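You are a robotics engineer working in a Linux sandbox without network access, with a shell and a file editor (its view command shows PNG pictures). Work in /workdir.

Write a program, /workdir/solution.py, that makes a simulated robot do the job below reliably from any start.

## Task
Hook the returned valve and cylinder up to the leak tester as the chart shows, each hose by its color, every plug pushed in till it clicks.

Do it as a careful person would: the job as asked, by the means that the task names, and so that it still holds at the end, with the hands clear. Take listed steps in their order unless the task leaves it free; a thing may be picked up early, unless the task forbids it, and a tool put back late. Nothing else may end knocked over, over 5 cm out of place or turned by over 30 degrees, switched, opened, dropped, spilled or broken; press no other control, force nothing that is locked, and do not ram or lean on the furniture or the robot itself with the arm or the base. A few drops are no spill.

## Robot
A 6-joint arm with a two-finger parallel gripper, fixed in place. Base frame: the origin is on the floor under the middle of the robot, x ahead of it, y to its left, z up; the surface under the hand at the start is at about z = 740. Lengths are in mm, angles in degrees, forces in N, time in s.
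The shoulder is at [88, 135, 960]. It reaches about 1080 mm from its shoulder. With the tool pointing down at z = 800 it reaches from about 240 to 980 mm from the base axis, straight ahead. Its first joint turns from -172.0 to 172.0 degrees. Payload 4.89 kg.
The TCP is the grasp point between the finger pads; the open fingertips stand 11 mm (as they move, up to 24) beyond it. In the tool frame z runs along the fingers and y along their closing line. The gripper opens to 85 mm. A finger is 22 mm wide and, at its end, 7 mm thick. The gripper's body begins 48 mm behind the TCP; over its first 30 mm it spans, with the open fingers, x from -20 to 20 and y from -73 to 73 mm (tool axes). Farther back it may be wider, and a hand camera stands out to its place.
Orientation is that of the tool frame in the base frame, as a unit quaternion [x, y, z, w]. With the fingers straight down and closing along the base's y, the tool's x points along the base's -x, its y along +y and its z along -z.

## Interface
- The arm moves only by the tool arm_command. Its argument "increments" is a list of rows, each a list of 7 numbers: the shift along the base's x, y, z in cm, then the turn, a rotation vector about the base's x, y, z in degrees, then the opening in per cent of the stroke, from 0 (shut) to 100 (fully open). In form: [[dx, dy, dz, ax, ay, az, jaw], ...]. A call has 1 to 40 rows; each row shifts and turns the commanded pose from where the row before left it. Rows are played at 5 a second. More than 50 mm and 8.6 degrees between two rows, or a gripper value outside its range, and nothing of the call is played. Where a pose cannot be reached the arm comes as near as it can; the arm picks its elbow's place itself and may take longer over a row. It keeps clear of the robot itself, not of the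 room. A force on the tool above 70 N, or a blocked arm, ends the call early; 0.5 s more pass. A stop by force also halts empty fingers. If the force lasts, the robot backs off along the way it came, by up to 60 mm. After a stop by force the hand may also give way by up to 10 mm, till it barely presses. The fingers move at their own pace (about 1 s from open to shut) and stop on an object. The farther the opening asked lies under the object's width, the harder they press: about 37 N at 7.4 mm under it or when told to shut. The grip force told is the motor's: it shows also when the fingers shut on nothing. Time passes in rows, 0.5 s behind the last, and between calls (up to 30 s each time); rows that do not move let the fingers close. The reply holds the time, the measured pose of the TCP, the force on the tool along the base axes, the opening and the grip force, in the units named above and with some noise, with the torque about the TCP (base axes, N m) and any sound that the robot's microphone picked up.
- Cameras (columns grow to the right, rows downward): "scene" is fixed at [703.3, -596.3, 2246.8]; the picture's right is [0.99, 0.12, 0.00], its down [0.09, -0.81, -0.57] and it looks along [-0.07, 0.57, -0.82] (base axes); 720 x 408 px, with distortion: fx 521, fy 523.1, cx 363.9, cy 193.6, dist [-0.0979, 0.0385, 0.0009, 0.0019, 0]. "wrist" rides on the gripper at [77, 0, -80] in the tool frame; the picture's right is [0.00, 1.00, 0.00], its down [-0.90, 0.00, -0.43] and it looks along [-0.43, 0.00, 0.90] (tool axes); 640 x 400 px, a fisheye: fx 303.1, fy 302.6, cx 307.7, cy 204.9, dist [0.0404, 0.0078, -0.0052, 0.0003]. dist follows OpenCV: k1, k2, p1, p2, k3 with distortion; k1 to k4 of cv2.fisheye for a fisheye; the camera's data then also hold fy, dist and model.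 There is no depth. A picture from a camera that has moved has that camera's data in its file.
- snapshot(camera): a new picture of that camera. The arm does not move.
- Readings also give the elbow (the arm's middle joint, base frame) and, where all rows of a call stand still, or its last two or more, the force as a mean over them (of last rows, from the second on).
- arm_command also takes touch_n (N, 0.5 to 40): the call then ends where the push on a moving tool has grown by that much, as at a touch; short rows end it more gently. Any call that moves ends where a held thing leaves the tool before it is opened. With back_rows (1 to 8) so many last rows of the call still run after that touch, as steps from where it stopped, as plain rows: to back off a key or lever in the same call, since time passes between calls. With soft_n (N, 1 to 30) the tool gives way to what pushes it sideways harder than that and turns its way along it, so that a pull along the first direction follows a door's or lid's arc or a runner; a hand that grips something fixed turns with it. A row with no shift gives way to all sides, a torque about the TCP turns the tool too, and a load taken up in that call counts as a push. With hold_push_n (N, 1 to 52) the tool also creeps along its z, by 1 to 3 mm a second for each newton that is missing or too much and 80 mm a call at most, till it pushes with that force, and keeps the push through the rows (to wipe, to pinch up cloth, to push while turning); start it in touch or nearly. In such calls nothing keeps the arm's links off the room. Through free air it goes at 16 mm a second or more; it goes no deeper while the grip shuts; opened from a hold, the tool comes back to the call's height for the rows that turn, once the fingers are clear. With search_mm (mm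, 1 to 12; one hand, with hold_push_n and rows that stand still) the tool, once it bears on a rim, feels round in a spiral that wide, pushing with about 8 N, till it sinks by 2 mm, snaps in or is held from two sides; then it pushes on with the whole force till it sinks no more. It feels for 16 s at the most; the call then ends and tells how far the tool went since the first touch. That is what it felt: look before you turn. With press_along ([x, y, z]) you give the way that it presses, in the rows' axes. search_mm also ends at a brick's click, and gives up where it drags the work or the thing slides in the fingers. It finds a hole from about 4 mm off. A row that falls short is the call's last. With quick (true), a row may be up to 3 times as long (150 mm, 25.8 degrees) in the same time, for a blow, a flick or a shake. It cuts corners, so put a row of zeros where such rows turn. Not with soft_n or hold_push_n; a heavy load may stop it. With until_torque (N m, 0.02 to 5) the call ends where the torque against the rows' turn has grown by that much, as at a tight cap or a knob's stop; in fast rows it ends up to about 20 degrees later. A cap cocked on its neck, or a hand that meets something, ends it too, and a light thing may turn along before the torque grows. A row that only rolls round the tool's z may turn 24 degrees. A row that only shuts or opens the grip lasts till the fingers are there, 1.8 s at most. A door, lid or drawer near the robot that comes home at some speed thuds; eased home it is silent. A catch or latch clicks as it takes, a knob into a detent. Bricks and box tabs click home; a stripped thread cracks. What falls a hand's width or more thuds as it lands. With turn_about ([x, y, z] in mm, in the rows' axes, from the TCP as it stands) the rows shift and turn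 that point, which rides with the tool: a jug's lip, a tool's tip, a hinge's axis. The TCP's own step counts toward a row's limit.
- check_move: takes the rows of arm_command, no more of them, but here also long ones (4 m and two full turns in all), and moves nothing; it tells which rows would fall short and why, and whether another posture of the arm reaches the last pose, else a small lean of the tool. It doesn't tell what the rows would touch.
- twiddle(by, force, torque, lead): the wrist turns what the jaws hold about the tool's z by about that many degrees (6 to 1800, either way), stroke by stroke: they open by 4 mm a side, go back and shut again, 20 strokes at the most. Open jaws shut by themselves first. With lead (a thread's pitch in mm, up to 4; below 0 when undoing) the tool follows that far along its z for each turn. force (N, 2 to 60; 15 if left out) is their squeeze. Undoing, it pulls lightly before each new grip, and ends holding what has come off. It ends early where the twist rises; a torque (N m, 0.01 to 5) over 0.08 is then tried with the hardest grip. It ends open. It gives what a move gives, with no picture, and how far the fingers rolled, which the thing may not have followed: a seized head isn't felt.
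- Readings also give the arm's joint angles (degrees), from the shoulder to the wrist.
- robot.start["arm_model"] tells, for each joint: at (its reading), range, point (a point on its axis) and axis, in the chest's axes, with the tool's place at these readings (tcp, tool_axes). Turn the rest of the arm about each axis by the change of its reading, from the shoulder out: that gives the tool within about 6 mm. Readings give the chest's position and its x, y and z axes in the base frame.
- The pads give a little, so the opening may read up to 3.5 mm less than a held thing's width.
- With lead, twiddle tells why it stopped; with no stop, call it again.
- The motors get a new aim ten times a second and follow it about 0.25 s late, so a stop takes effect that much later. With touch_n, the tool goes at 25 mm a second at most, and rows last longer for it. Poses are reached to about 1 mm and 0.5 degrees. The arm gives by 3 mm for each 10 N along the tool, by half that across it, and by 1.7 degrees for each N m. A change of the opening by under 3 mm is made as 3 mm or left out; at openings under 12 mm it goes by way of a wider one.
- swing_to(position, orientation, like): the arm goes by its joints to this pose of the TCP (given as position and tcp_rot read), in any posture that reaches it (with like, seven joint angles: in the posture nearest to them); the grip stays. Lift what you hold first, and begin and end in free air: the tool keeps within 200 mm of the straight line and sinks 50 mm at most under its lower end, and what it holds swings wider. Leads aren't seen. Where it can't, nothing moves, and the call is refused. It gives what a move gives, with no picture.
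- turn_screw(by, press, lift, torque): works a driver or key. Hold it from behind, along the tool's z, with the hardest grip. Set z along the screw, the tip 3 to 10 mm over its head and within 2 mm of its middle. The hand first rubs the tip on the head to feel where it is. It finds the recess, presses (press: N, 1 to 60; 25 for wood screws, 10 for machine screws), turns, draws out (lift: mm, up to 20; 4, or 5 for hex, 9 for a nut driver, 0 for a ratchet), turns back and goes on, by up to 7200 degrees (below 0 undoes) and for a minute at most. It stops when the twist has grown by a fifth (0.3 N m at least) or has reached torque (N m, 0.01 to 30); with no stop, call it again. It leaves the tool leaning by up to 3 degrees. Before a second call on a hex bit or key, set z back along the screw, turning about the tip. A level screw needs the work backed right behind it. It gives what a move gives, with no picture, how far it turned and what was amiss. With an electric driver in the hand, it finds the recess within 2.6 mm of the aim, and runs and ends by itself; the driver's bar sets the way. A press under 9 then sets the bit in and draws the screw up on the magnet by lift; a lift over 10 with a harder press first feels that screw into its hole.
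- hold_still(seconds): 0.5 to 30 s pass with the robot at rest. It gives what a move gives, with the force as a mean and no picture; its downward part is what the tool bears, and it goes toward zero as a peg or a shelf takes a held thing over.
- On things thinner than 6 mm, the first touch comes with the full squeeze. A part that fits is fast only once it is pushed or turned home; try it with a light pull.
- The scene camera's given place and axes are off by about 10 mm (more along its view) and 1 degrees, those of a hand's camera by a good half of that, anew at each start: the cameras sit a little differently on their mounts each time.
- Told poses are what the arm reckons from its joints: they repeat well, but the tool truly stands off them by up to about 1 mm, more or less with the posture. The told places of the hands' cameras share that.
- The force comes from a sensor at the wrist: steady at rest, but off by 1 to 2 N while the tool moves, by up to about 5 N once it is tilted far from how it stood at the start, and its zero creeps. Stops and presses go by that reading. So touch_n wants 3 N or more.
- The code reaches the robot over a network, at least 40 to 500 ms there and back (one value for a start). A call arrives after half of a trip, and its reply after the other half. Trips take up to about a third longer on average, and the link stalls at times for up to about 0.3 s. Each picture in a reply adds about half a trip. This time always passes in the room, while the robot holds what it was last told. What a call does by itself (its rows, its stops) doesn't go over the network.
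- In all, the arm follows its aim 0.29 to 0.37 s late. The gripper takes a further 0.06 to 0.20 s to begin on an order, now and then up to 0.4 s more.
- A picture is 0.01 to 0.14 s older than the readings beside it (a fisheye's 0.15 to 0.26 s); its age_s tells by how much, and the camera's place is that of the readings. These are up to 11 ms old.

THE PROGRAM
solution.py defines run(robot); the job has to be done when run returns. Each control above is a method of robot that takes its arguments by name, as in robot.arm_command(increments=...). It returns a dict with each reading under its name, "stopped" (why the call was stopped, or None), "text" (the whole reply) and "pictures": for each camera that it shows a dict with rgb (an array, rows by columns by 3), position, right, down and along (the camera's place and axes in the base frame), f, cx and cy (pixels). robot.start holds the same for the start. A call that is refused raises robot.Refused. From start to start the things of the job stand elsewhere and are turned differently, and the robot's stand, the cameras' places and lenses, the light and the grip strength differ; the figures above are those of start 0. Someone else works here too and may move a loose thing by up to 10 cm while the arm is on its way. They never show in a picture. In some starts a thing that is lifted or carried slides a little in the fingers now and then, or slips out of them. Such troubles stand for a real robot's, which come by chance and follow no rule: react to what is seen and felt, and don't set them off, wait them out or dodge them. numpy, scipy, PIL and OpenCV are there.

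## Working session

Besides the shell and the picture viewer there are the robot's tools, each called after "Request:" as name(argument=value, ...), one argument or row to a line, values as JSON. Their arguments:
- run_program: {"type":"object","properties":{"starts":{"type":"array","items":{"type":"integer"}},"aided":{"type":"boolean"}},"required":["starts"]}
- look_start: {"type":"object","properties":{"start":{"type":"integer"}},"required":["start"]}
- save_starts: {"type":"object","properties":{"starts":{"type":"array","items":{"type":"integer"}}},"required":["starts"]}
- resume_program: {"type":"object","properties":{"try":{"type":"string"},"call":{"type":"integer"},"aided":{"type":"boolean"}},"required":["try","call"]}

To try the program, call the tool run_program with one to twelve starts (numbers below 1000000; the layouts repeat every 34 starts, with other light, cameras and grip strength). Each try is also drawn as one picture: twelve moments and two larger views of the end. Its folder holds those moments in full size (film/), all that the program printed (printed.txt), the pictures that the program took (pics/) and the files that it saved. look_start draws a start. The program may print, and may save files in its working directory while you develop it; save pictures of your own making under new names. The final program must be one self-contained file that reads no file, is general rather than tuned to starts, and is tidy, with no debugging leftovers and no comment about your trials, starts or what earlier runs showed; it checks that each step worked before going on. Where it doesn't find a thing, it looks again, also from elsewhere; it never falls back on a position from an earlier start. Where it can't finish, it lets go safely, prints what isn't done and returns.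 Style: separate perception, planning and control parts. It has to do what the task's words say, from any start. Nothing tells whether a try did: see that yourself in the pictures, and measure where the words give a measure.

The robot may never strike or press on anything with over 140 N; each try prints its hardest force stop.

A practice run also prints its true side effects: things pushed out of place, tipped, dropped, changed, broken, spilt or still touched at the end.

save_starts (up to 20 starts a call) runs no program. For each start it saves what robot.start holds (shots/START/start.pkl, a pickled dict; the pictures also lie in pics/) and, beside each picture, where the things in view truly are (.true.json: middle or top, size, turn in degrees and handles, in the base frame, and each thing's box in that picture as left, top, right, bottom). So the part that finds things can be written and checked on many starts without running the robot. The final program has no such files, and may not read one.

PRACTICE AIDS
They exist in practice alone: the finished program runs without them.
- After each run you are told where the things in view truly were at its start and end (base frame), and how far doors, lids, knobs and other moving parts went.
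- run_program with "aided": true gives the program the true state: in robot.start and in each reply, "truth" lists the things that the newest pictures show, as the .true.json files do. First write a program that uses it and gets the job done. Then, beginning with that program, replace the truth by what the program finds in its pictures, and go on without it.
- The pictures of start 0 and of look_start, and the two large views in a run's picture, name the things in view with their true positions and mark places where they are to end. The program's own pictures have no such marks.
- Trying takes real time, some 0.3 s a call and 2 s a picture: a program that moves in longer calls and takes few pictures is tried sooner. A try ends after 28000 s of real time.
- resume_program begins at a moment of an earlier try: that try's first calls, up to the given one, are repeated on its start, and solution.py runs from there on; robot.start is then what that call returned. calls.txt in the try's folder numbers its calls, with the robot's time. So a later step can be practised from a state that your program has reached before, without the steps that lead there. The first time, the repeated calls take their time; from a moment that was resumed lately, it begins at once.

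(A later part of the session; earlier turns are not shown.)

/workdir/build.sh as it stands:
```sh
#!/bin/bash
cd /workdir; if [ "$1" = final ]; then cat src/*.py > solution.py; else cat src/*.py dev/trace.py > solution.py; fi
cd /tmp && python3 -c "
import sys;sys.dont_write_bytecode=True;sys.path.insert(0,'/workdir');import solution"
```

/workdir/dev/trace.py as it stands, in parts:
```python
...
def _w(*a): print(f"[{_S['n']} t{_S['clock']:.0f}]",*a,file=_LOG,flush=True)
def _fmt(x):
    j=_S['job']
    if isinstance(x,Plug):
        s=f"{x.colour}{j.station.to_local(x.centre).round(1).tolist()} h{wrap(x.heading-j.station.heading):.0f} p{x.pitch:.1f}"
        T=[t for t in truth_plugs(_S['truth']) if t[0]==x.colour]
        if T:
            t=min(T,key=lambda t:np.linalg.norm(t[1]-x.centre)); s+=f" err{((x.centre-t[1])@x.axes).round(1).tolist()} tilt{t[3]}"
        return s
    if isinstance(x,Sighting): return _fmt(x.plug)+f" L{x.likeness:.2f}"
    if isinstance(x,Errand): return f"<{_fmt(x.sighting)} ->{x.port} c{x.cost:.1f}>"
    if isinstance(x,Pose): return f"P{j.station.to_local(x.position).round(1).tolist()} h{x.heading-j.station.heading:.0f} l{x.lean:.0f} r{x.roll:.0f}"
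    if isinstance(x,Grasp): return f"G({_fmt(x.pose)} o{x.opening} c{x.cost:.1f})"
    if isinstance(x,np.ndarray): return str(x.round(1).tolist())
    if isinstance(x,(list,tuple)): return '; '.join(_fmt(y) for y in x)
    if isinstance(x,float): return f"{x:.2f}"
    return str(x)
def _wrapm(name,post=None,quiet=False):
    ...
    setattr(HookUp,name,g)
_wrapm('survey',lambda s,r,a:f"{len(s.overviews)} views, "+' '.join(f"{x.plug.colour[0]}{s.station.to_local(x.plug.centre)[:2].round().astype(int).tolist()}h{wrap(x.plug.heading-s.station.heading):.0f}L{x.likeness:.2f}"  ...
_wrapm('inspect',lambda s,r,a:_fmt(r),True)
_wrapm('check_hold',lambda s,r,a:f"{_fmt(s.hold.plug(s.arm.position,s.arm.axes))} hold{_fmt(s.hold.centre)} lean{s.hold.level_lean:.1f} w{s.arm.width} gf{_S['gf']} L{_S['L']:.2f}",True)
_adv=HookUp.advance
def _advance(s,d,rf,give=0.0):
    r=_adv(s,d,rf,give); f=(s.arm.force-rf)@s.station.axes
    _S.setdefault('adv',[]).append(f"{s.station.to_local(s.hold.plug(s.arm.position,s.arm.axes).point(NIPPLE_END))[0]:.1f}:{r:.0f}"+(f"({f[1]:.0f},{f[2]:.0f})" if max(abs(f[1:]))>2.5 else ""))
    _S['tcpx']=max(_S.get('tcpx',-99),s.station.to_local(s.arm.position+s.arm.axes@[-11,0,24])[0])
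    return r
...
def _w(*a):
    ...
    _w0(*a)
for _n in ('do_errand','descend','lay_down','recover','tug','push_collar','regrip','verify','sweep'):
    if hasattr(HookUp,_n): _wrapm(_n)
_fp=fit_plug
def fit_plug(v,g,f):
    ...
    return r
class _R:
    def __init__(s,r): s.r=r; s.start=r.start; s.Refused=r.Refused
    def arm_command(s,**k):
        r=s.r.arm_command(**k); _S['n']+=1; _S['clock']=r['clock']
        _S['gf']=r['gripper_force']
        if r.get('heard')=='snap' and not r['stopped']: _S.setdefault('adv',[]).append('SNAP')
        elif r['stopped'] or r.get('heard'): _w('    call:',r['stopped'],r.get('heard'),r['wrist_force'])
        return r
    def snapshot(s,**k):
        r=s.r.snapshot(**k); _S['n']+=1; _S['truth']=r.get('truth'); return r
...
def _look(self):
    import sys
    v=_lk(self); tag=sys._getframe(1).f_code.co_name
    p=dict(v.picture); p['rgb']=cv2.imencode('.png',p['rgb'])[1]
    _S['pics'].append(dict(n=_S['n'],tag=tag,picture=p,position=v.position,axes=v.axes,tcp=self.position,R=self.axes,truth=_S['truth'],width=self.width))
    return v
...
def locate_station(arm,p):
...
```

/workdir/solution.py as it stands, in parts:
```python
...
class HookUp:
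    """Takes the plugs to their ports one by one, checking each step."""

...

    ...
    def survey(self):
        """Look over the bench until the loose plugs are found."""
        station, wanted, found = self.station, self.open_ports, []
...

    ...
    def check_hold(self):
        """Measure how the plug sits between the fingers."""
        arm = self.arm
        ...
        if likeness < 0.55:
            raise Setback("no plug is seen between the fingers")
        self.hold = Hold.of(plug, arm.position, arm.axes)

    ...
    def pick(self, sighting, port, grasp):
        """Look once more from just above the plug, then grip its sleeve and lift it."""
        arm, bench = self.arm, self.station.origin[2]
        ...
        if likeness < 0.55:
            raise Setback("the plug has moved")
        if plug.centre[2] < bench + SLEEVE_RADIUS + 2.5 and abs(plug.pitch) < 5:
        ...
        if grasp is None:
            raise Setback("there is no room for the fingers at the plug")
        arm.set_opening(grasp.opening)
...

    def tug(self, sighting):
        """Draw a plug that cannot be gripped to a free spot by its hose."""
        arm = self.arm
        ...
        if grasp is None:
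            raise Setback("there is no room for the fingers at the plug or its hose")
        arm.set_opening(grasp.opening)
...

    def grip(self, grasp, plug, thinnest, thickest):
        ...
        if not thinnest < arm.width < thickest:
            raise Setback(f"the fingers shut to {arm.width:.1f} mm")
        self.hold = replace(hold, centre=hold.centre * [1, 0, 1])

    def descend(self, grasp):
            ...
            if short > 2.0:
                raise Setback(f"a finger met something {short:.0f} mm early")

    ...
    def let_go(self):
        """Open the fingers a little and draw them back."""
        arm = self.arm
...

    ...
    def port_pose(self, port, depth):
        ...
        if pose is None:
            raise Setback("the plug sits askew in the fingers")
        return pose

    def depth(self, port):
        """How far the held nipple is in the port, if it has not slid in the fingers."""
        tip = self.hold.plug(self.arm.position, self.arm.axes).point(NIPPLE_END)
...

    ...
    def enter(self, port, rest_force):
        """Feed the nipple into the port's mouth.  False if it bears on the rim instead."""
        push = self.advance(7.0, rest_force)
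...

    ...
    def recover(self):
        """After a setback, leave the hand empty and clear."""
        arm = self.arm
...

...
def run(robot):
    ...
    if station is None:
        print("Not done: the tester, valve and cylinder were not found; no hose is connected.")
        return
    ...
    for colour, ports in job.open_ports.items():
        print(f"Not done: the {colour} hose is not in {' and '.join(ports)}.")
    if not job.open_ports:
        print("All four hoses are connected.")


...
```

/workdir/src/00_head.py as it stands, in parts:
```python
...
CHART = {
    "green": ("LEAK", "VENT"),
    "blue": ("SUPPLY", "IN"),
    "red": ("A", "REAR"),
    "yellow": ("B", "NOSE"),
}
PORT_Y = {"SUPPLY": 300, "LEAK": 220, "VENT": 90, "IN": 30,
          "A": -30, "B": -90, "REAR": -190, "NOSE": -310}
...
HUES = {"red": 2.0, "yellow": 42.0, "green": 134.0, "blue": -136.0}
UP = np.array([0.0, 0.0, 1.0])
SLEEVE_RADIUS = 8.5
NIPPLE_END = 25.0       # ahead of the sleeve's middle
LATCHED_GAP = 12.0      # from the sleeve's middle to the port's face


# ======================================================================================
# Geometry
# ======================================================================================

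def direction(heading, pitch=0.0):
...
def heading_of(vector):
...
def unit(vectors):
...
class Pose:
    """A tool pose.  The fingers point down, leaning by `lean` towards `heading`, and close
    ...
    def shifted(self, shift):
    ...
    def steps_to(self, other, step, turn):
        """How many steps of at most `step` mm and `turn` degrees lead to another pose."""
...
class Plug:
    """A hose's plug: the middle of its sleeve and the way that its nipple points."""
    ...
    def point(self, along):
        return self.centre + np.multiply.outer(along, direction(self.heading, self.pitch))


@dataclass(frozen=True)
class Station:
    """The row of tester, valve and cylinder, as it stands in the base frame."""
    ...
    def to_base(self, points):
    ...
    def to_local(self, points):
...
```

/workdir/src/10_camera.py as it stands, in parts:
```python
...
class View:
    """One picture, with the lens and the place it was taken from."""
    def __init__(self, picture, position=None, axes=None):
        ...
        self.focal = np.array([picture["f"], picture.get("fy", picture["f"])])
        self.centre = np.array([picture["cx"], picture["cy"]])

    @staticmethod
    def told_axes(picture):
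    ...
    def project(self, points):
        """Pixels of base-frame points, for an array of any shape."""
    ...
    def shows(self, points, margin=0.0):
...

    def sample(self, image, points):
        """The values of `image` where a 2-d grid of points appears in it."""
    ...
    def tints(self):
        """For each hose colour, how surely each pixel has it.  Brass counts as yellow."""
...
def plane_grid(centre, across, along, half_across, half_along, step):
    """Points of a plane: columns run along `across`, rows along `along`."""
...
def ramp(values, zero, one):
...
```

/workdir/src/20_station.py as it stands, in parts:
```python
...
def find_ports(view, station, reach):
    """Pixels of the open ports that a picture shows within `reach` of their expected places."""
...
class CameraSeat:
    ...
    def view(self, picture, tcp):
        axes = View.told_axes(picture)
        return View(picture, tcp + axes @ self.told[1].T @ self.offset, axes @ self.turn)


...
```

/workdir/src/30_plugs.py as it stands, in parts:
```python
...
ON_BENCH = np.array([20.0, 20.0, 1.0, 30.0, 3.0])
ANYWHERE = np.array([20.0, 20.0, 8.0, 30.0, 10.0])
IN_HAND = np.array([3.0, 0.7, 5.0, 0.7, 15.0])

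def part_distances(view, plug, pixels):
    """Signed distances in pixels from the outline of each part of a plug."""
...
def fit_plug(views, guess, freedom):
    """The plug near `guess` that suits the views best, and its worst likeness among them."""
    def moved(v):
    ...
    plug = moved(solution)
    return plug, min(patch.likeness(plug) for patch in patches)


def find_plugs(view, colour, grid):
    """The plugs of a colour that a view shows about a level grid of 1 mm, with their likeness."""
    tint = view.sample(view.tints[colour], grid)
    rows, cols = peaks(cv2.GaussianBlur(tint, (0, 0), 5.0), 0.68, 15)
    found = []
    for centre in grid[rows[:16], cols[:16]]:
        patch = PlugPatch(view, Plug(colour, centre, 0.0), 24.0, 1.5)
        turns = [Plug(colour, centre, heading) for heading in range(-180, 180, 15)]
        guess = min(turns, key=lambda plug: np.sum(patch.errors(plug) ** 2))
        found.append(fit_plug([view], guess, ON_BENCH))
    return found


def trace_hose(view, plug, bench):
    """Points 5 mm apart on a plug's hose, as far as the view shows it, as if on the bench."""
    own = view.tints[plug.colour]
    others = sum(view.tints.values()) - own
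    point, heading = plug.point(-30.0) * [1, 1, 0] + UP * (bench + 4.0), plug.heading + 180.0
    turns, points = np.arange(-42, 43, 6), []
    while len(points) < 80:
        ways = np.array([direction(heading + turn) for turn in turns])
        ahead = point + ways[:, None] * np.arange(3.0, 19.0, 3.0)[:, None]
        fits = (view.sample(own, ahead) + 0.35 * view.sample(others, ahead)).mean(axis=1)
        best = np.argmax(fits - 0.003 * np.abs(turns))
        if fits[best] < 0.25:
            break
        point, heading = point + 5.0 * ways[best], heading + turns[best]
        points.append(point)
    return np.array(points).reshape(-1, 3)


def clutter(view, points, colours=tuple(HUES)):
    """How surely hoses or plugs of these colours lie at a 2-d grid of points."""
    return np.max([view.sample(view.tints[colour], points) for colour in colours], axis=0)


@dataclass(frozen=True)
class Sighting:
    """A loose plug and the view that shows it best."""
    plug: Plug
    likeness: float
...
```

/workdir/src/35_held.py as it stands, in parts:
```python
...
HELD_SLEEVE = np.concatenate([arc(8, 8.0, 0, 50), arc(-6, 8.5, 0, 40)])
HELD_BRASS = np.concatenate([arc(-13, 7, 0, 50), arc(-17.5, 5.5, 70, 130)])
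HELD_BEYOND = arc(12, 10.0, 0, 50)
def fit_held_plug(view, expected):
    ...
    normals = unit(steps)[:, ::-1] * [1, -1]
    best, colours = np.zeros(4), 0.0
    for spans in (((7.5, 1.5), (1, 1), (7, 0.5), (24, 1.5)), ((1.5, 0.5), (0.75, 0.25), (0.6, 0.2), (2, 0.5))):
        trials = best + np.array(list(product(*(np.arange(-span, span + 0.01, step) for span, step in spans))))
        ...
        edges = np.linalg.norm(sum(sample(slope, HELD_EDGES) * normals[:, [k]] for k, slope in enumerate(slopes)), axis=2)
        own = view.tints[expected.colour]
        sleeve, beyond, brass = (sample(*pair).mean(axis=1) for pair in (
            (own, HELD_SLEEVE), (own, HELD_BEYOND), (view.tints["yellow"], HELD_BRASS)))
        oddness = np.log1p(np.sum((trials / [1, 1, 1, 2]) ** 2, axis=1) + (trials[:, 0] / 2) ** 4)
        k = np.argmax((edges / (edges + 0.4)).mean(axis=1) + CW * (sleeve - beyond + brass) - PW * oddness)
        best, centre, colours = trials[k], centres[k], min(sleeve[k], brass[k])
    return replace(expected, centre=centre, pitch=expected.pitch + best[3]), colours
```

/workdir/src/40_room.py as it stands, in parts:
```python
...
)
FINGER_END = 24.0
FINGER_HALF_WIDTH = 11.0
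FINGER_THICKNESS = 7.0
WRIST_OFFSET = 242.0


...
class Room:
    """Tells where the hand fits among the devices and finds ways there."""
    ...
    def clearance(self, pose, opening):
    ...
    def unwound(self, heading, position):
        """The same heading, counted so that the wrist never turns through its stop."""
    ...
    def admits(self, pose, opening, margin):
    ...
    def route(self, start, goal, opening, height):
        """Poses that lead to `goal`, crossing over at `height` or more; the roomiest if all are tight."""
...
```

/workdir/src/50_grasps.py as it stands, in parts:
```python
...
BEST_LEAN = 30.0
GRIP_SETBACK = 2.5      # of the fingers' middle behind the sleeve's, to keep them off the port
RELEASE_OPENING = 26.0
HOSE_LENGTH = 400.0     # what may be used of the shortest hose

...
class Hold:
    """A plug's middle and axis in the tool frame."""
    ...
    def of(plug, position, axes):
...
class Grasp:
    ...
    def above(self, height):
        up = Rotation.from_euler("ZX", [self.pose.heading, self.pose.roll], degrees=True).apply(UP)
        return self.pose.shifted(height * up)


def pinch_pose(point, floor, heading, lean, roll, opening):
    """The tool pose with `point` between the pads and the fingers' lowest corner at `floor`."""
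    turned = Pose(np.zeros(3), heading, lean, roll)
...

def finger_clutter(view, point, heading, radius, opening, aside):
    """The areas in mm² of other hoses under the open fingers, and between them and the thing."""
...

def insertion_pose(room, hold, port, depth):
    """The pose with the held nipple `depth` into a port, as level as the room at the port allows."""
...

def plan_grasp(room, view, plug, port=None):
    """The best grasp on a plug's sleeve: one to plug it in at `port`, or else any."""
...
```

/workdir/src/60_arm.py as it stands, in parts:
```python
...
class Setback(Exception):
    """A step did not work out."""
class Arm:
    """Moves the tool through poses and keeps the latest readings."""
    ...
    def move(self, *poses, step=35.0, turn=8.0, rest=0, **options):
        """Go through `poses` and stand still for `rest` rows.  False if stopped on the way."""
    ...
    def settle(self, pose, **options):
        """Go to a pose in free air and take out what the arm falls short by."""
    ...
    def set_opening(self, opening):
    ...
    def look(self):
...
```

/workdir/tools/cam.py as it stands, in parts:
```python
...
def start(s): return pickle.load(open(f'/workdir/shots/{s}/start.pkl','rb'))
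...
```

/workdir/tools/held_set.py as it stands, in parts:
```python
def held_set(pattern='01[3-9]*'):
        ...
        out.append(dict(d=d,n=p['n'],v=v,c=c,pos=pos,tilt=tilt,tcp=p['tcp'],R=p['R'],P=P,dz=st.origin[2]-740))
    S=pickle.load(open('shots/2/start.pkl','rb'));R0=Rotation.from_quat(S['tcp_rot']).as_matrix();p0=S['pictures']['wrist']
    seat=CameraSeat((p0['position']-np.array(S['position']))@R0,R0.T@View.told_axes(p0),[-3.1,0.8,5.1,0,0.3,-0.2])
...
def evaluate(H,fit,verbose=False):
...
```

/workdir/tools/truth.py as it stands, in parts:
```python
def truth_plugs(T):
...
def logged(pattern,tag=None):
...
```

```bash
cd /workdir && python3 - <<'E'
s=open('src/35_held.py').read()
s=s.replace('''    best, colours = np.zeros(4), 0.0
''','''    own, brass = view.tints[expected.colour], view.tints["yellow"]
    crossing = 0.7 * sum(tint for colour, tint in view.tints.items() if colour not in (expected.colour, "yellow"))
    best = np.zeros(4)
''')
s=s.replace('''        own = view.tints[expected.colour]
        sleeve, beyond, brass = (sample(*pair).mean(axis=1) for pair in (
            (own, HELD_SLEEVE), (own, HELD_BEYOND), (view.tints["yellow"], HELD_BRASS)))
''','''        sleeve, collar, beyond = (sample(*pair).mean(axis=1) for pair in (
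            (own + crossing, HELD_SLEEVE), (brass + crossing, HELD_BRASS), (own, HELD_BEYOND)))
''')
s=s.replace("CW * (sleeve - beyond + brass) - PW * oddness","0.15 * (sleeve + collar - beyond) - 0.02 * oddness").replace("min(sleeve[k], brass[k])","(sleeve[k] + collar[k]) / 2")
s=s.replace("((7.5, 1.5), (1, 1), (7, 0.5), (24, 1.5))","((6, 2), (1, 1), (7, 0.5), (21, 1.5))")
open('src/35_held.py','w').write(s)

s=open('src/10_camera.py').read()
s=s.replace('''        self.centre = np.array([picture["cx"], picture["cy"]])
''','''        self.centre = np.array([picture["cx"], picture["cy"]])
        self.finger_row = np.inf
''')
s=s.replace('''    def sample(self, image, points):''','''    def shows_freely(self, points):
        """Whether points are in the part of the picture that the fingers leave free."""
        return self.shows(points, 2.0) & (self.project(points)[..., 1] < self.finger_row - 2.0)

    def sample(self, image, points):''')
open('src/10_camera.py','w').write(s)
s=open('src/20_station.py').read()
s=s.replace('''        return View(picture, tcp + axes @ self.told[1].T @ self.offset, axes @ self.turn)
''','''        tool = axes @ self.told[1].T
        view = View(picture, tcp + tool @ self.offset, axes @ self.turn)
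        view.finger_row = view.project(tcp + tool @ [FINGER_HALF_WIDTH, 0.0, FINGER_END])[1]
        return view
''')
open('src/20_station.py','w').write(s)
s=open('src/40_room.py').read()
s=s.replace('''FINGER_END = 24.0
FINGER_HALF_WIDTH = 11.0
FINGER_THICKNESS = 7.0
WRIST_OFFSET = 242.0
''','')
open('src/40_room.py','w').write(s)
s=open('src/00_head.py').read()
s=s.replace('''to the port's face
''','''to the port's face

FINGER_END = 24.0       # beyond the TCP, when nearly shut
FINGER_HALF_WIDTH = 11.0
FINGER_THICKNESS = 7.0
WRIST_OFFSET = 242.0    # behind the TCP
''')
open('src/00_head.py','w').write(s)

s=open('src/30_plugs.py').read()
s=s.replace("IN_HAND = np.array([3.0, 0.7, 5.0, 0.7, 15.0])","IN_PORT = np.array([5.0, 0.5, 0.5, 1.0, 1.0])")
s=s.replace("suits the views best, and its worst likeness among them.","suits the views best, and its likeness in each of them.")
s=s.replace("return plug, min(patch.likeness(plug) for patch in patches)","return plug, [patch.likeness(plug) for patch in patches]")
s=s[:s.index('def find_plugs')]+'''def find_plugs(view, colour, grid):
    """The plugs of a colour that a view shows about a level grid of 2 mm, with their likeness."""
    own, brass = view.tints[colour], view.tints["yellow"]
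    centres = grid[cv2.GaussianBlur(view.sample(own, grid), (0, 0), 2.0) > 0.6][:4000]
    if not len(centres):
        return []
    headings = np.arange(-180, 180, 12)
    turns = Rotation.from_euler("z", headings, degrees=True).as_matrix()

    def mean(image, alongs, acrosses):
        offsets = np.array(list(product(alongs, acrosses, [0.0]))) @ turns.transpose(0, 2, 1)
        values = view.sample(image, centres[:, None] + offsets.reshape(-1, 3))
        return values.reshape(len(centres), len(headings), -1).mean(axis=2)

    score = (mean(own, (-8, 0, 8), (-6, 0, 6)) + 0.6 * mean(brass, (-14, -18, -22), (-3, 3))
             + 0.3 * mean(own, (-29, -34), (0,)) - 0.6 * mean(own, (15, 20), (-5, 0, 5))
             - 0.3 * mean(own, (-23, -29), (-9, 9)))
    found = []
    while len(found) < 5 and score.max() > 1.2:
        k, turn = np.unravel_index(np.argmax(score), score.shape)
        plug, likeness = fit_plug([view], Plug(colour, centres[k], float(headings[turn])), ON_BENCH)
        found.append((plug, likeness[0]))
        score[np.linalg.norm(centres - centres[k], axis=1) < 13.0] = 0.0
    return found


@dataclass(frozen=True)
class Sighting:
    plug: Plug
    likeness: float


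class Scene:
    """Views of the same things from different places."""

    def __init__(self, views=()):
        self.views = list(views)

    def _in_all(self, points, measure):
        """The least of a measure over the views that show each point; 0 where none does."""
        flat = np.reshape(points, (1, -1, 3))
        shown = np.array([view.shows_freely(flat) for view in self.views])
        least = np.where(shown, [measure(view, flat) for view in self.views], np.inf).min(axis=0)
        return np.where(shown.any(axis=0), least, 0.0).reshape(np.shape(points)[:-1])

    def filled(self, points, colours=tuple(HUES)):
        """How surely hoses or plugs of these colours are at the points."""
        return self._in_all(points, lambda view, flat: np.max(
            [view.sample(view.tints[colour], flat) for colour in colours], axis=0))

    def explained(self, points, plug):
        """Whether the points would seem filled by this plug alone."""
        return self._in_all(points, lambda view, flat: (
            part_distances(view, plug, view.project(flat[0])).min(axis=0) < 2.0)[None])

    def confirm(self, plug):
        """Fit a plug to all views that show it; its likeness is the mean of the best two."""
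        views = [view for view in self.views if view.shows_freely(plug.point(np.array([-20.0, 8.0]))).all()]
        if not views:
            return Sighting(plug, 0.0)
        plug, likenesses = fit_plug(views, plug, ANYWHERE if len(views) > 1 else ON_BENCH)
        return Sighting(plug, float(np.mean(sorted(likenesses)[-2:])) - 0.08 * (len(views) == 1))

    def plugs(self, guesses, bench):
        """The best sighting of each plug among some guesses, best first."""
        kept, tried = [], []
        for guess, _ in sorted(guesses, key=lambda pair: -pair[1]):
            if not any(guess.coincides(other, 5.0) for other in tried):
                tried.append(guess)
                kept.append(self.confirm(guess))
        kept = sorted((s for s in kept if s.likeness > 0.5 and s.plug.centre[2] > bench), key=lambda s: -s.likeness)
        return [s for k, s in enumerate(kept) if not any(s.plug.coincides(other.plug, 14.0) for other in kept[:k])]

    def trace_hose(self, plug, bench):
        """Points 5 mm apart on a plug's hose, as far as it can be followed."""
        point, heading, points = plug.point(-30.0), plug.heading + 180.0, []
        bends = np.array(list(product(range(-42, 43, 6), (-15, 0, 15))))
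        while len(points) < 70:
            ways = np.array([direction(heading + turn, pitch) for turn, pitch in bends])
            ahead = point + ways[:, None] * np.arange(3.0, 19.0, 3.0)[:, None]
            ahead[..., 2] = np.maximum(ahead[..., 2], bench + 3.0)
            fits = (0.6 * self.filled(ahead, [plug.colour]) + 0.4 * self.filled(ahead)).mean(axis=1)
            best = np.argmax(fits - 0.003 * np.abs(bends[:, 0]) - 0.002 * bends[:, 1])
            if fits[best] < 0.25:
                break
            point, heading = (ahead[best, 0] + 2 * ahead[best, 1]) / 3, heading + bends[best, 0]
            points.append(point)
        return np.array(points).reshape(-1, 3)


def latched_plug(station, port):
    colour = next(colour for colour, ports in CHART.items() if port in ports)
    return Plug(colour, station.port(port) - LATCHED_GAP * station.axes[:, 0], station.heading)


def guess_loose_plugs(view, station, colours, plugged):
    """Plugs that a view seems to show on the bench in front of the devices, with their likeness."""
    grid = plane_grid(station.to_base([-236.0, 0.0, SLEEVE_RADIUS]), *station.axes.T[:2], 264, 600, 2.0)
    guesses = [guess for colour in colours for guess in find_plugs(view, colour, grid) if guess[1] > 0.45]
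    return [guess for guess in guesses if not is_plugged(guess[0], view, station, plugged)]


def is_plugged(plug, view, station, plugged):
    """Whether what seems a loose plug in a view is one of those in the ports."""
    sight = unit(plug.centre - view.position)
    return any(other.colour == plug.colour and np.linalg.norm(np.cross(other.centre - view.position, sight)) < 9.0
               for other in (latched_plug(station, port) for port in plugged))


'''
open('src/30_plugs.py','w').write(s)
s=open('src/00_head.py').read()
s=s.replace('''np.multiply.outer(along, direction(self.heading, self.pitch))
''','''np.multiply.outer(along, direction(self.heading, self.pitch))

    def coincides(self, other, distance):
        return self.colour == other.colour and np.linalg.norm(self.centre - other.centre) < distance
''')
open('src/00_head.py','w').write(s)

s=open('src/50_grasps.py').read()
a=s.index('def finger_clutter');b=s.index('def insertion_pose')
s=s[:a]+'''def spreads(scene, plug, along, radius, gaps):
    """Ways to straddle a plug or its hose, each as its cost, the opening and the shift to the left.
    The cost grows with other hoses and plugs that are in the fingers' way."""
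    across = np.arange(-32, 33)
    grid = plane_grid(plug.point(along - 2.0), direction(plug.heading + 90), direction(plug.heading), 32, 12, 1.0)[::2]
    points = grid + np.multiply.outer(np.array([3.0, 9.0, 15.0, 23.0, 31.0, 39.0]) - radius, UP)[:, None, None]
    lengths = 2.0 * (scene.filled(points) * (1.0 - scene.explained(points, plug))).max(axis=0).sum(axis=0)
    lengths = np.maximum(lengths - 1.5, 0.0)
    options = []
    for left, right in product(gaps, gaps):
        beyond = np.maximum(across - left, -across - right) - radius - FINGER_THICKNESS
        clutter = (np.minimum(lengths, 10.0) * ramp(beyond, 4.5, 0.5)).max()
        options.append((1.3 * clutter + (2 * max(gaps) - left - right) / 6, 2 * radius + left + right, (left - right) / 2))
    return options


'''+s[b:]
a=s.index('def plan_grasp');
s=s[:a]+'''def plan_grasp(room, scene, plug, port):
    """The best grasp on a plug's sleeve, if possible one that lets it be plugged in at `port`."""
    point = plug.point(-GRIP_SETBACK)
    floor = max(point[2] - SLEEVE_RADIUS, room.station.origin[2]) + 1.0
    stances = [(abs(lean - BEST_LEAN) / 10, lean, 0, True) for lean in (30, 22, 14) if port]
    stances += [(INDIRECT + abs(lean - 15) / 10 + turn / 90, lean, turn, False) for lean in (0, 15, 30) for turn in (0, 180)]
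    options = [(spread_cost + cost + abs(roll) / 6, opening, aside, lean, turn, roll, direct)
               for spread_cost, opening, aside in spreads(scene, plug, -GRIP_SETBACK, SLEEVE_RADIUS, (2.5, 5.0, 8.5))
               for cost, lean, turn, direct in stances for roll in (0, 8, -8, 15, -15) if spread_cost < WORST_CLUTTER]
    for cost, opening, aside, lean, turn, roll, direct in sorted(options):
        lean += plug.pitch * np.cos(np.radians(turn))
        pose = pinch_pose(point, floor, room.unwound(plug.heading + turn, point), lean, roll, opening)
        grasp = Grasp(pose.shifted(aside * plug.axes[:, 1]), opening, cost)
        if (-30 < lean < 42 and grasp.fits(room)
                and (not direct or insertion_pose(room, Hold.of(plug, pose.position, pose.axes), port, 0.0))):
            return grasp
    return None


def plan_tug(room, scene, plug):
    """A grasp on the hose of a plug that cannot be gripped, and the plug as it would trail from there."""
    bench, options = room.station.origin[2], []
    hose = scene.trace_hose(plug, bench)[:56]
    for k in range(2, len(hose) - 2, 2):
        if scene.filled(hose[k - 2:k + 3], [plug.colour]).min() < 0.4:
            continue
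        heading, length = heading_of(hose[k - 2] - hose[k + 2]), 35.0 + 5.0 * k
        piece = Plug(plug.colour, hose[k] + 41.0 * direction(heading), heading)
        for (cost, opening, aside), lean, turn in product(spreads(scene, piece, -39.0, 3.0, (5.0, 10.0)), (10, 30), (0, 180)):
            if cost < 2 * WORST_CLUTTER:
                options.append((cost + length / 30 + lean / 20 + turn / 60, k, length, opening, aside, heading, turn, lean))
    for cost, k, length, opening, aside, heading, turn, lean in sorted(options):
        floor = max(hose[k, 2] - 12.0, bench) + 0.7
        pose = pinch_pose(hose[k], floor, room.unwound(heading + turn, hose[k]), lean, 0.0, opening)
        grasp = Grasp(pose.shifted(aside * direction(heading + 90)), opening, cost)
        if grasp.fits(room):
            centre = np.append((hose[k] + length * direction(heading))[:2], floor + SLEEVE_RADIUS - 0.7)
            return grasp, Plug(plug.colour, centre, heading)
    return None, None


def plan_lay_down(room, hold, scene, wish, avoid):
    """A pose that lays the held plug on a free spot near `wish`, facing the devices, and away from `avoid`."""
    station, options = room.station, []
    anchors = [station.port(port) for port in CHART[hold.colour] if port in room.plugged]
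    others = [colour for colour in HUES if colour != hold.colour]
    for x, y, turn in product(range(30, -150, -30), range(-150, 151, 30), (0, 35, -35, 70, -70)):
        spot, heading = wish + station.axes @ [x, y, 0], station.heading + turn
        if all(np.linalg.norm(spot - place) > 60.0 for place in avoid):
            grid = plane_grid(spot - 10 * direction(heading), direction(heading), direction(heading + 90), 44, 36, 4.0)
            points = grid + np.multiply.outer([-5.0, 10.0, 25.0], UP)[:, None, None]
            busy = (scene.filled(points, others) + 0.2 * scene.filled(points)).max(axis=0).sum()
            options.append((busy / 2 + np.hypot(x, y) / 30 + abs(turn) / 25, heading, tuple(spot)))
    free_length = HOSE_LENGTH - np.linalg.norm(hold.centre)
    for _, heading, spot in sorted(options):
        pose = hold.pose(0.0, np.array(spot), room.unwound(heading + 180 * hold.backwards, spot),
                         np.clip(hold.level_lean, -25, 35))
        if (room.admits(pose, RELEASE_OPENING, 15.0) and station.to_local(pose.position)[0] > -420
                and all(np.linalg.norm(pose.position - anchor) < free_length for anchor in anchors)):
            return pose
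    return None


@dataclass(frozen=True)
class Errand:
    """A plug to be taken to a port, or for now only to be drawn out from the devices."""
    plug: Plug
    port: str
    draw_out: bool
    cost: float


def choose_port(station, plug, partner, ports):
    """The open port for a plug, such that the two ends of its hose need not cross."""
    if partner:
        return ports[int((partner.centre - plug.centre) @ plug.axes[:, 1] > 0)]
    return min(ports, key=lambda port: np.linalg.norm(station.port(port) - plug.centre))


def strands(station, plug, partner):
    """Whether plugging in would drag the hose's other plug up against the devices."""
    if partner is None:
        return station.to_local(plug.centre)[0] > -160
    own, other = (station.to_local(p.centre)[0] for p in (plug, partner))
    share = np.interp(other - own, [-40, 20], [0.15, 0.5])
    return other + share * (-LATCHED_GAP - own) > -65


def plan_errands(room, scene, sightings, open_ports, setbacks, drawn_out):
    """What could be done next, easiest first.  `setbacks` are plugs whose errands failed, and
    `drawn_out` the colours of hoses that were drawn out."""
    station, errands = room.station, []
    for colour, ports in open_ports.items():
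        own = [s for s in sightings if s.plug.colour == colour][:len(ports) + 1]
        loose = [other for other in open_ports if other != colour and len(open_ports[other]) == 2]
        nearest = max((station.to_local(s.plug.centre)[0] for s in own[:len(ports)]), default=0.0)
        for sighting in own:
            plug = sighting.plug
            partner = next((s.plug for s in own if s is not sighting and len(ports) == 2), None)
            port = choose_port(station, plug, partner, ports)
            draw_out = len(ports) == 2 and drawn_out.count(colour) < 2 and strands(station, plug, partner)
            grasp = plan_grasp(room, scene, plug, port)
            cost = (grasp.cost if grasp else 3 * INDIRECT) + 4 * draw_out + 60 * max(0.7 - sighting.likeness, 0)
            if len(ports) == 2:
                cost += 20 - 6 * (colour in drawn_out) - nearest / 25 - station.to_local(plug.centre)[0] / 60
            hose = scene.trace_hose(plug, station.origin[2])
            if loose and len(hose):
                cost += min(5 * scene.filled(hose + 3 * UP, loose).sum(), 10)
            cost += 10 * sum(plug.coincides(other, 15.0) for other in setbacks)
            errands.append(Errand(plug, port, draw_out, cost))
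    return sorted(errands, key=lambda errand: errand.cost)


'''
s=s.replace('''        return self.pose.shifted(height * up)
''','''        return self.pose.shifted(height * up)

    def fits(self, room):
        return all(room.admits(self.above(height), self.opening, 3.0) for height in (0, 25, 50))
''')
s=s.replace("HOSE_LENGTH =","INDIRECT = 6.0          # the cost of a grasp that needs a second one\nWORST_CLUTTER = 6.0\nHOSE_LENGTH =")
open('src/50_grasps.py','w').write(s)
E
cat > src/80_job.py <<'E'
# ======================================================================================
# Control: the job
# ======================================================================================

# Places for an overview in the station frame; the first two are always used.
OVERVIEWS = ((-120, 150), (-120, -150), (-110, 0), (-280, -150), (-280, 150), (-110, 360), (-110, -360))
TRAVEL_HEIGHT = 130.0
CARRY_HEIGHT = 95.0
MOST_DRAG = 11.0        # N, on a carried hose
STIFFNESS = 3.5         # N/mm, of the arm with a plug in a port
MOST_PUSH = 34.0
TEST_PULL = 6.0
MOST_ERRANDS = 32


class HookUp:
    """Takes the plugs to their ports one by one, checking each step."""

    def __init__(self, arm, station):
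        self.arm, self.station = arm, station
        self.plugged = set()
        self.setbacks, self.drawn_out = [], []
        self.overview = Scene()
        self.hold = None

    @property
    def room(self):
        return Room(self.station, self.arm.shoulder, self.plugged)

    @property
    def open_ports(self):
        ports = {colour: [port for port in pair if port not in self.plugged] for colour, pair in CHART.items()}
        return {colour: names for colour, names in ports.items() if names}

    def go(self, goal, rest=3):
        """Travel to a pose; with a plug or hose in the fingers, low and minding its drag."""
        arm = self.arm
        if self.hold:
            arrived = arm.move(*self.room.route(arm.aim, goal, 17.0, CARRY_HEIGHT),
                               step=15.0, turn=6.0, rest=rest, touch_n=MOST_DRAG)
        else:
            arrived = arm.move(*self.room.route(arm.aim, goal, arm.opening, TRAVEL_HEIGHT), rest=rest)
        if not arrived:
            raise Setback("the hand was held up on its way")

    # ---- Looking ----------------------------------------------------------------------

    def look_at(self, target, x, y, height):
        """A view of a point from the given place in the station frame, or None if there is no room."""
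        station = self.station
        lean = np.degrees(np.arctan2(station.to_local(target)[0] - x, height)) - 16.0
        for extra in (0, 40, 80):
            turned = Pose(np.zeros(3), station.heading, float(np.clip(lean, -28, 25)))
            pose = turned.shifted(station.to_base([x, y, height + extra]) - turned.axes @ self.arm.seat.offset)
            if self.room.admits(pose, self.arm.opening, 12.0):
                self.go(pose)
                return self.arm.look()
        return None

    def survey(self):
        """Look over the bench until the loose plugs are found."""
        station, wanted = self.station, self.open_ports
        self.overview, guesses, found = Scene(), [], []
        for x, y in OVERVIEWS:
            view = self.look_at(station.to_base([x + 5.0, y, 0.0]), x - 60.0, y, 330.0)
            if view is None:
                continue
            self.overview.views.append(view)
            guesses += guess_loose_plugs(view, station, wanted, self.plugged)
            if len(self.overview.views) > 1:
                found = self.overview.plugs(guesses, station.origin[2])
                sure = [s.plug.colour for s in found if s.likeness > 0.62]
                if all(sure.count(colour) >= len(ports) for colour, ports in wanted.items()):
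                    break
        return found

    def inspect(self, plug):
        """Three close views of a plug and its surroundings, and the plug as they show it."""
        target = plug.point(-35.0)
        x, y, _ = self.station.to_local(target)
        places = ((min(x - 50, -130), y - 75), (min(x + 60, -60), y), (min(x - 50, -130), y + 75))
        scene = Scene(filter(None, (self.look_at(target, *place, 250.0) for place in places)))
        grid = plane_grid(plug.centre, *np.eye(3)[:2], 40, 40, 2.0)
        guesses = [guess for view in scene.views for guess in find_plugs(view, plug.colour, grid)
                   if not is_plugged(guess[0], view, self.station, self.plugged)]
        found = [s for s in scene.plugs(guesses + [(plug, 1.0)], self.station.origin[2]) if s.likeness > 0.6]
        if not found:
            raise Setback("no plug is where it was seen")
        return scene, min(found, key=lambda s: np.linalg.norm(s.plug.centre - plug.centre) - 60 * s.likeness).plug

    def check_hold(self):
        """Measure how the plug sits between the fingers."""
        arm = self.arm
        if not 15.0 < arm.width < 19.5:
            raise Setback(f"the plug has slipped; the fingers are {arm.width:.1f} mm apart")
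        plug, colours = fit_held_plug(arm.look(), self.hold.plug(arm.position, arm.axes))
        if colours < 0.4:
            raise Setback("no plug is seen between the fingers")
        self.hold = Hold.of(plug, arm.position, arm.axes)

    def verify(self):
        """Look at the ports and strike off those whose plug is out."""
        station = self.station
        for y in (260.0, 60.0, -60.0, -250.0):
            ports = [port for port in self.plugged if abs(PORT_Y[port] - y) <= 60]
            view = ports and self.look_at(station.to_base([-20.0, y, 0.0]), -140.0, y, 220.0)
            if not view:
                continue
            empty = find_ports(view, station, 5)
            for port in ports:
                latched = latched_plug(station, port)
                plug, likeness = fit_plug([view], latched, IN_PORT)
                if port in empty or likeness[0] < 0.3 or np.linalg.norm(plug.centre - latched.centre) > 4.0:
                    print(f"The plug at {port} is not home.")
                    self.plugged.remove(port)

    # ---- Picking up and laying down ---------------------------------------------------

    def pick(self, scene, plug, port, grasp):
        """Look once more from just above the plug, then grip its sleeve and lift it."""
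        arm, bench = self.arm, self.station.origin[2]
        arm.set_opening(grasp.opening)
        self.go(grasp.above(50.0))
        plug, likeness = fit_plug(scene.views + [arm.look()], plug, ANYWHERE)
        if likeness[-1] < 0.5:
            raise Setback("the plug has moved")
        if plug.centre[2] < bench + SLEEVE_RADIUS + 1.5 and abs(plug.pitch) < 4:
            plug = replace(plug, centre=np.append(plug.centre[:2], bench + SLEEVE_RADIUS), pitch=0.0)
        grasp, earlier = plan_grasp(self.room, scene, plug, port), grasp
        if grasp is None:
            raise Setback("there is no room for the fingers at the plug")
        arm.set_opening(grasp.opening)
        if earlier.pose.steps_to(grasp.pose, 10, 20) > 1:
            self.go(grasp.above(50.0))
        self.grip(grasp, plug, 15.0, 19.5)
        if not arm.move(grasp.above(40.0), step=5.0, touch_n=MOST_DRAG):
            raise Setback("the plug is caught")

    def tug(self, scene, plug, port):
        """Draw a plug that cannot be gripped to a free spot by its hose."""
        arm = self.arm
        grasp, trailing = plan_tug(self.room, scene, plug)
        if grasp is None:
            raise Setback("there is no room for the fingers at the plug or its hose")
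        arm.set_opening(grasp.opening)
        self.go(grasp.above(50.0), rest=0)
        self.grip(grasp, trailing, 2.0, 10.0)
        drawn = (grasp.above(8.0).shifted(-length * trailing.axes[:, 0]) for length in (70, 45, 20))
        goal = next((pose for pose in drawn if self.room.admits(pose, 17.0, 4.0)), grasp.above(8.0))
        if not arm.move(goal, step=5.0, touch_n=7.0):
            self.hold = None
            raise Setback("the hose does not come along")
        self.lay_down(port, avoid=[plug.centre])

    def grip(self, grasp, plug, thinnest, thickest):
        arm = self.arm
        arm.settle(grasp.above(35.0))
        if not arm.move(grasp.pose, step=4.0, rest=2, touch_n=5.0):
            short = arm.position[2] - grasp.pose.position[2]
            arm.move(arm.aim.shifted(1.2 * UP), rest=1)
            if short > 2.0:
                raise Setback(f"a finger met something {short:.0f} mm early")
        hold = Hold.of(plug, arm.position, arm.axes)
        arm.set_opening(0.0)
        arm.move(rest=2)
        if not thinnest < arm.width < thickest:
            raise Setback(f"the fingers shut to {arm.width:.1f} mm")
        self.hold = replace(hold, centre=hold.centre * [1, 0, 1])

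    def lay_down(self, port, distance=140.0, avoid=()):
        """Lay the held plug on the bench about `distance` before its port, to be gripped anew."""
        wish = self.station.to_base([-distance, PORT_Y[port], SLEEVE_RADIUS + 1.0])
        pose = plan_lay_down(self.room, self.hold, self.overview, wish, avoid)
        if pose:
            self.go(pose.shifted(30.0 * UP), rest=0)
        self.set_down()

    def set_down(self):
        """Lower what is held until it nearly lies on the bench, and let go."""
        arm = self.arm
        height = self.station.to_local(self.hold.plug(arm.aim.position, arm.aim.axes).centre)[2] - SLEEVE_RADIUS - 1.0
        lowered = (arm.aim.shifted(-share * height * UP) for share in (1.0, 0.7, 0.4))
        arm.move(next((pose for pose in lowered if self.room.clearance(pose, RELEASE_OPENING) > 3.0), arm.aim),
                 step=4.0, rest=1, touch_n=5.0)
        self.let_go()

    def let_go(self):
        """Open the fingers a little and draw them back."""
        arm = self.arm
        arm.set_opening(arm.opening or max(RELEASE_OPENING, round(arm.width) + 6.0))
        self.hold = None
        exits = (arm.aim.shifted(25.0 * (UP - arm.aim.axes[:, 2])), arm.aim.shifted(45.0 * UP))
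        arm.move(max(exits, key=lambda pose: min(self.room.clearance(pose, arm.opening), 8.0)), step=10.0, rest=1)

    # ---- Plugging in ------------------------------------------------------------------

    def port_pose(self, port, depth):
        pose = insertion_pose(self.room, self.hold, port, depth)
        if pose is None:
            raise Setback("the plug sits askew in the fingers")
        return pose

    def depth(self, port):
        """How far the held nipple is in the port, if it has not slid in the fingers."""
        tip = self.hold.plug(self.arm.position, self.arm.axes).point(NIPPLE_END)
        return (tip - self.station.port(port)) @ self.station.axes[:, 0]

    def plug_in(self, port):
        arm, axes = self.arm, self.station.axes
        self.go(self.port_pose(port, -50.0))
        for aside in ((0, 0), (0, 0), (0, -2), (0, 2), (2, 0), (-2, 0)):
            self.check_hold()
            near = self.port_pose(port, -6.0).shifted(axes[:, 1:] @ aside)
            if not (arm.move(self.port_pose(port, -30.0), near, step=5.0, touch_n=MOST_DRAG) and arm.settle(near)):
                raise Setback(f"the hand was held up before {port}")
            rest_force = arm.force
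            if self.enter(port, rest_force) and self.push_home(port, rest_force):
                self.plugged.add(port)
                return self.let_go()
            arm.move(arm.aim.shifted(-20.0 * axes[:, 0]), arm.aim.shifted(-45.0 * axes[:, 0]), step=5.0, rest=3)
        raise Setback(f"the plug does not go into {port}")

    def advance(self, distance, rest_force):
        """Move into the port, yielding to what pushes sideways.  Returns the push in N."""
        arm, axes = self.arm, self.station.axes
        sideways = (arm.force - rest_force) @ axes[:, 1:]
        sideways = np.clip(0.4 * sideways * (np.abs(sideways) > 0.8) / STIFFNESS, -0.8, 0.8)
        arm.move(arm.aim.shifted(axes @ [distance, *sideways]), step=2.0, rest=3)
        return -(arm.force - rest_force) @ axes[:, 0]

    def enter(self, port, rest_force):
        """Feed the nipple into the port's mouth.  False if it bears on the rim instead."""
        push = self.advance(7.0, rest_force)
        for _ in range(10):
            if self.depth(port) > 4.0 + max(push - 7.0, 0.0) / 2:
                return True
            if push > 9.5:
                break
            push = self.advance(np.clip((10.5 - push) / STIFFNESS, 0.7, 2.0), rest_force)
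        return False

    def push_home(self, port, rest_force):
        """Push until the plug clicks, then try it with a light pull.  True if it is fast."""
        arm = self.arm
        heard, push = len(arm.sounds), 0.0
        for _ in range(12):
            push = self.advance(2.0, rest_force)
            if "snap" in arm.sounds[heard:] or push > MOST_PUSH:
                break
        clicked, deepest = "snap" in arm.sounds[heard:], self.depth(port)
        wanted = TEST_PULL if clicked else 1.5 * TEST_PULL
        for _ in range(8):
            push = self.advance(-np.clip((push + wanted) / STIFFNESS, 1.0, 4.0), rest_force)
            if push < -wanted or self.depth(port) < deepest - 3.0:
                break
        fast = push < -wanted and self.depth(port) > deepest - 3.0
        self.advance(-push / STIFFNESS, rest_force)
        return fast

    # ---- The whole job ----------------------------------------------------------------

    def do_errand(self, errand):
        scene, plug = self.inspect(errand.plug)
        grasp = plan_grasp(self.room, scene, plug, None if errand.draw_out else errand.port)
        if grasp is None or sum(plug.coincides(other, 15.0) for other in self.setbacks) % 2:
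            return self.tug(scene, plug, errand.port)
        self.pick(scene, plug, None if errand.draw_out else errand.port, grasp)
        if errand.draw_out:
            self.drawn_out.append(plug.colour)
            self.lay_down(errand.port, distance=max(220.0, 110.0 - self.station.to_local(plug.centre)[0]))
        elif insertion_pose(self.room, self.hold, errand.port, 0.0):
            self.plug_in(errand.port)
        else:
            self.lay_down(errand.port)

    def recover(self, port):
        """After a setback, leave the hand empty and clear."""
        arm = self.arm
        if not self.hold or arm.width < 3.0:
            return self.let_go()
        try:
            if arm.stopped:
                return self.set_down()
            self.lay_down(port)
        except Setback:
            self.set_down()

    def step(self):
        """Do the easiest errand.  False if there is none."""
        sightings = self.survey()
        errands = plan_errands(self.room, self.overview, sightings, self.open_ports, self.setbacks, self.drawn_out)
        if not errands:
            return False
        try:
            self.do_errand(errands[0])
        except Setback as setback:
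            print(f"{errands[0].plug.colour} to {errands[0].port}: {setback}")
            self.setbacks.append(errands[0].plug)
            self.recover(errands[0].port)
        return True

    def work(self):
        for _ in range(MOST_ERRANDS):
            self.arm.sounds.clear()
            busy = self.step()
            if not self.open_ports or "pop" in self.arm.sounds:
                self.verify()
            if not busy or not self.open_ports:
                break
        self.go(Pose(self.station.to_base([-220.0, 0.0, 280.0]), self.station.heading))


def run(robot):
    arm = Arm(robot)
    station = locate_station(arm, robot.start["pictures"])
    if station is None:
        print("Not done: the tester, valve and cylinder were not found; no hose is connected.")
        return
    job = HookUp(arm, station)
    arm.set_opening(34.0)
    job.work()
    for colour, ports in job.open_ports.items():
        print(f"Not done: the {colour} hose is not in {' and '.join(ports)}.")
    if not job.open_ports:
        print("All four hoses are connected.")
E
python3 - <<'E'
s=open('/workdir/dev/trace.py').read()
s=s.replace('''f"<{_fmt(x.sighting)} ->{x.port} c{x.cost:.1f}>"''','''f"<{_fmt(x.plug)} L0 ->{x.port}{'out'*x.draw_out} c{x.cost:.1f}>"''')
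s=s.replace("len(s.overviews)","len(s.overview.views)").replace("_wrapm('inspect',lambda s,r,a:_fmt(r),True)","_wrapm('inspect',lambda s,r,a:_fmt(r[1]),True)")
s=s.replace("def _advance(s,d,rf,give=0.0):\n    r=_adv(s,d,rf,give)","def _advance(s,d,rf):\n    r=_adv(s,d,rf)")
s=s.replace("'descend',","'grip',").replace("    if isinstance(x,np.ndarray)","    if isinstance(x,Scene): return ''\n    if isinstance(x,np.ndarray)")
a=s.index("_fp=fit_plug");b=s.index("class _R")
s=s[:a]+'''_fh=fit_held_plug
def fit_held_plug(v,g):
    r=_fh(v,g); _S['L']=r[1]; return r
_fp=fit_plug
def fit_plug(v,g,f):
    r=_fp(v,g,f)
    if f is IN_PORT: _w('   inport',_fmt(r[0]),_fmt(r[1]))
    return r
'''+s[b:]
s=s.replace("tag=sys._getframe(1).f_code.co_name","f=sys._getframe(1)\n    while f.f_code.co_name in ('look_at','<genexpr>','__init__'): f=f.f_back\n    tag=f.f_code.co_name")
s=s.replace("_w('    call:',r['stopped'],","_w('    call:',r['stopped'] and r['stopped'][:50],")
open('/workdir/dev/trace.py','w').write(s)
E
./build.sh; cat > /tmp/a.py <<'E'
exec(open('tools/load.py').read());exec(open('tools/held_set.py').read())
import time
C=[]
def f(v,g):
    q,c=fit_held_plug(v,g);C.append(c);return q
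t=time.time();evaluate(held_set(),f,True);print(np.sort(C)[:6].round(2),time.time()-t)
for run in ('013_start0','013_start19','013_start24'):
    P=[x for x in logged(run,'survey')];groups=[]
    for x in P:
        if groups and x[2]['n']-groups[-1][-1][2]['n']<=3: groups[-1].append(x)
        else: groups.append([x])
    for g in groups[:13:2]:
        st=g[0][1];t=time.time();T=truth_plugs(g[0][2]['truth'])+truth_plugs(g[1][2]['truth'])
        plugged={k for k in PORT_Y for u in T if np.linalg.norm(u[1]-latched_plug(st,k).centre)<4}
        cols={c:[p for p in pp if p not in plugged] for c,pp in CHART.items()};cols={c:p for c,p in cols.items() if p}
        sc=Scene([x[3] for x in g[:2]]);gs=[q for v in sc.views for q in guess_loose_plugs(v,st,cols,plugged)]
        F=sc.plugs(gs,st.origin[2]);t1=time.time()-t
        E=plan_errands(Room(st,np.array([60,0,960.]),plugged),sc,F,cols,[],[])
        miss={(u[0],tuple(st.to_local(u[1]).round().astype(int).tolist())) for u in T if u[1][2]<780 and not any(s.plug.colour==u[0] and np.linalg.norm(s.plug.centre-u[1])<8 for s in F)}
        print(run,g[0][2]['n'],'ok',[round(s.likeness,2) for s in F if min(np.linalg.norm(s.plug.centre-u[1]) for u in T)<8],'false',[(s.plug.colour,round(s.likeness,2)) for s in F if min(np.linalg.norm(s.plug.centre-u[1]) for u in T)>=8],'miss',miss,round(t1,1),round(time.time()-t-t1,1),[(e.plug.colour[0],int(st.to_local(e.plug.centre)[0]),e.port,e.draw_out,round(e.cost)) for e in E[:2]])
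E
python3 /tmp/a.py 2>&1 | sed 's/np.float64//g;s/np.False_/F/g;s/np.True_/T/g'
```

```text
013_start1 178 red [-5.5  1.   1.6 -0.6] true moved [ 4.5 -0.2 -6.1] 1
tip err mean [-0.34  0.33  0.06  0.13] sd [1.01 0.52 0.51 0.65] max [5.5 1.4 1.6 1.9] n>1.5: 1 of 60
[0.53 0.55 0.65 0.7  0.79 0.82] 38.57501530647278
013_start0 25 ok [0.87, 0.87, 0.84, 0.8, 0.79, 0.77, 0.76] false [] miss {('red', (-40, -86, 8))} 1.6 0.4 [('g', -70, 'LEAK', F, 25), ('g', -122, 'VENT', T, 29)]
013_start0 97 ok [0.88, 0.88, 0.84, 0.65] false [] miss {('red', (-40, -86, 8)), ('blue', (-224, 164, 8))} 1.5 0.2 [('y', -172, 'NOSE', F, 30), ('r', -86, 'REAR', T, 30)]
013_start0 181 ok [0.89, 0.84] false [('blue', 0.66)] miss {('red', (-40, -86, 8)), ('blue', (-224, 164, 8)), ('blue', (-240, 173, 8))} 1.4 0.2 [('y', -96, 'B', False, 0), ('r', -86, 'REAR', T, 30)]
013_start0 272 ok [0.66] false [] miss {('red', (-7, -53, 9)), ('blue', (-224, 164, 8))} 0.9 0.1 [('b', -233, 'SUPPLY', F, 54)]
013_start0 302 ok [] false [('blue', 0.66)] miss {('red', (-7, -53, 9)), ('blue', (-224, 164, 8)), ('blue', (-240, 173, 8))} 0.8 0.1 [('b', -234, 'SUPPLY', F, 54)]
013_start0 344 ok [0.74, 0.72] false [('blue', 0.53)] miss {('red', (-7, -53, 9))} 1.1 0.1 [('b', -217, 'SUPPLY', F, 50), ('b', -219, 'IN', F, 50)]
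013_start0 388 ok [0.69, 0.63] false [('blue', 0.52)] miss {('red', (-7, -53, 9))} 1.1 0.1 [('b', -215, 'IN', F, 51), ('b', -255, 'IN', F, 53)]
013_start19 25 ok [0.9, 0.89, 0.89, 0.81, 0.8, 0.8, 0.8, 0.72] false [] miss set() 1.8 0.6 [('r', -67, 'REAR', F, 24), ('r', -107, 'A', T, 28)]
013_start19 100 ok [0.81, 0.81, 0.81, 0.8, 0.73] false [] miss {('yellow', (-192, -166, 7))} 1.4 0.3 [('b', -179, 'SUPPLY', F, 40), ('g', -54, 'LEAK', F, 41)]
013_start19 136 ok [0.81, 0.81, 0.8, 0.8, 0.72] false [] miss {('yellow', (-192, -166, 7))} 1.3 0.3 [('b', -179, 'SUPPLY', F, 40), ('g', -53, 'LEAK', F, 41)]
013_start19 241 ok [0.81, 0.8, 0.72] false [] miss {('yellow', (-192, -166, 7))} 1.0 0.2 [('g', -55, 'LEAK', F, 41), ('g', -80, 'VENT', T, 46)]
013_start19 283 ok [0.8, 0.8, 0.72] false [] miss {('yellow', (-192, -166, 7))} 1.0 0.1 [('g', -54, 'LEAK', F, 41), ('g', -80, 'VENT', T, 46)]
013_start19 309 ok [0.8, 0.79, 0.72] false [] miss {('yellow', (-192, -166, 7))} 1.0 0.2 [('g', -54, 'LEAK', F, 41), ('g', -80, 'VENT', T, 46)]
013_start19 357 ok [0.81, 0.81, 0.72] false [] miss {('yellow', (-192, -166, 7))} 1.0 0.2 [('g', -53, 'LEAK', F, 41), ('g', -80, 'VENT', T, 45)]
013_start24 25 ok [0.89, 0.88, 0.83, 0.83, 0.8, 0.8] false [] miss {('red', (-29, -181, 9)), ('green', (-39, 123, 9))} 1.7 0.4 [('r', -81, 'REAR', T, 29), ('g', -91, 'VENT', T, 29)]
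013_start24 107 ok [0.87, 0.79, 0.62] false [] miss {('red', (1, -154, 10)), ('blue', (-244, 166, 10)), ('green', (-12, 119, 10))} 1.4 0.2 [('b', -192, 'IN', F, 49), ('y', -196, 'NOSE', F, 49)]
013_start24 201 ok [0.86, 0.62] false [] miss {('red', (1, -154, 10)), ('green', (5, 122, 9))} 1.1 0.1 [('y', -196, 'NOSE', F, 49), ('y', -240, 'B', F, 55)]
013_start24 293 ok [] false [] miss {('red', (-11, -283, 11)), ('green', (5, 122, 9))} 0.5 0.0 []
013_start24 323 ok [] false [] miss {('red', (-11, -283, 11)), ('green', (5, 122, 9))} 0.6 0.0 []
013_start24 398 ok [] false [] miss {('red', (-11, -283, 11))} 0.4 0.0 []
```

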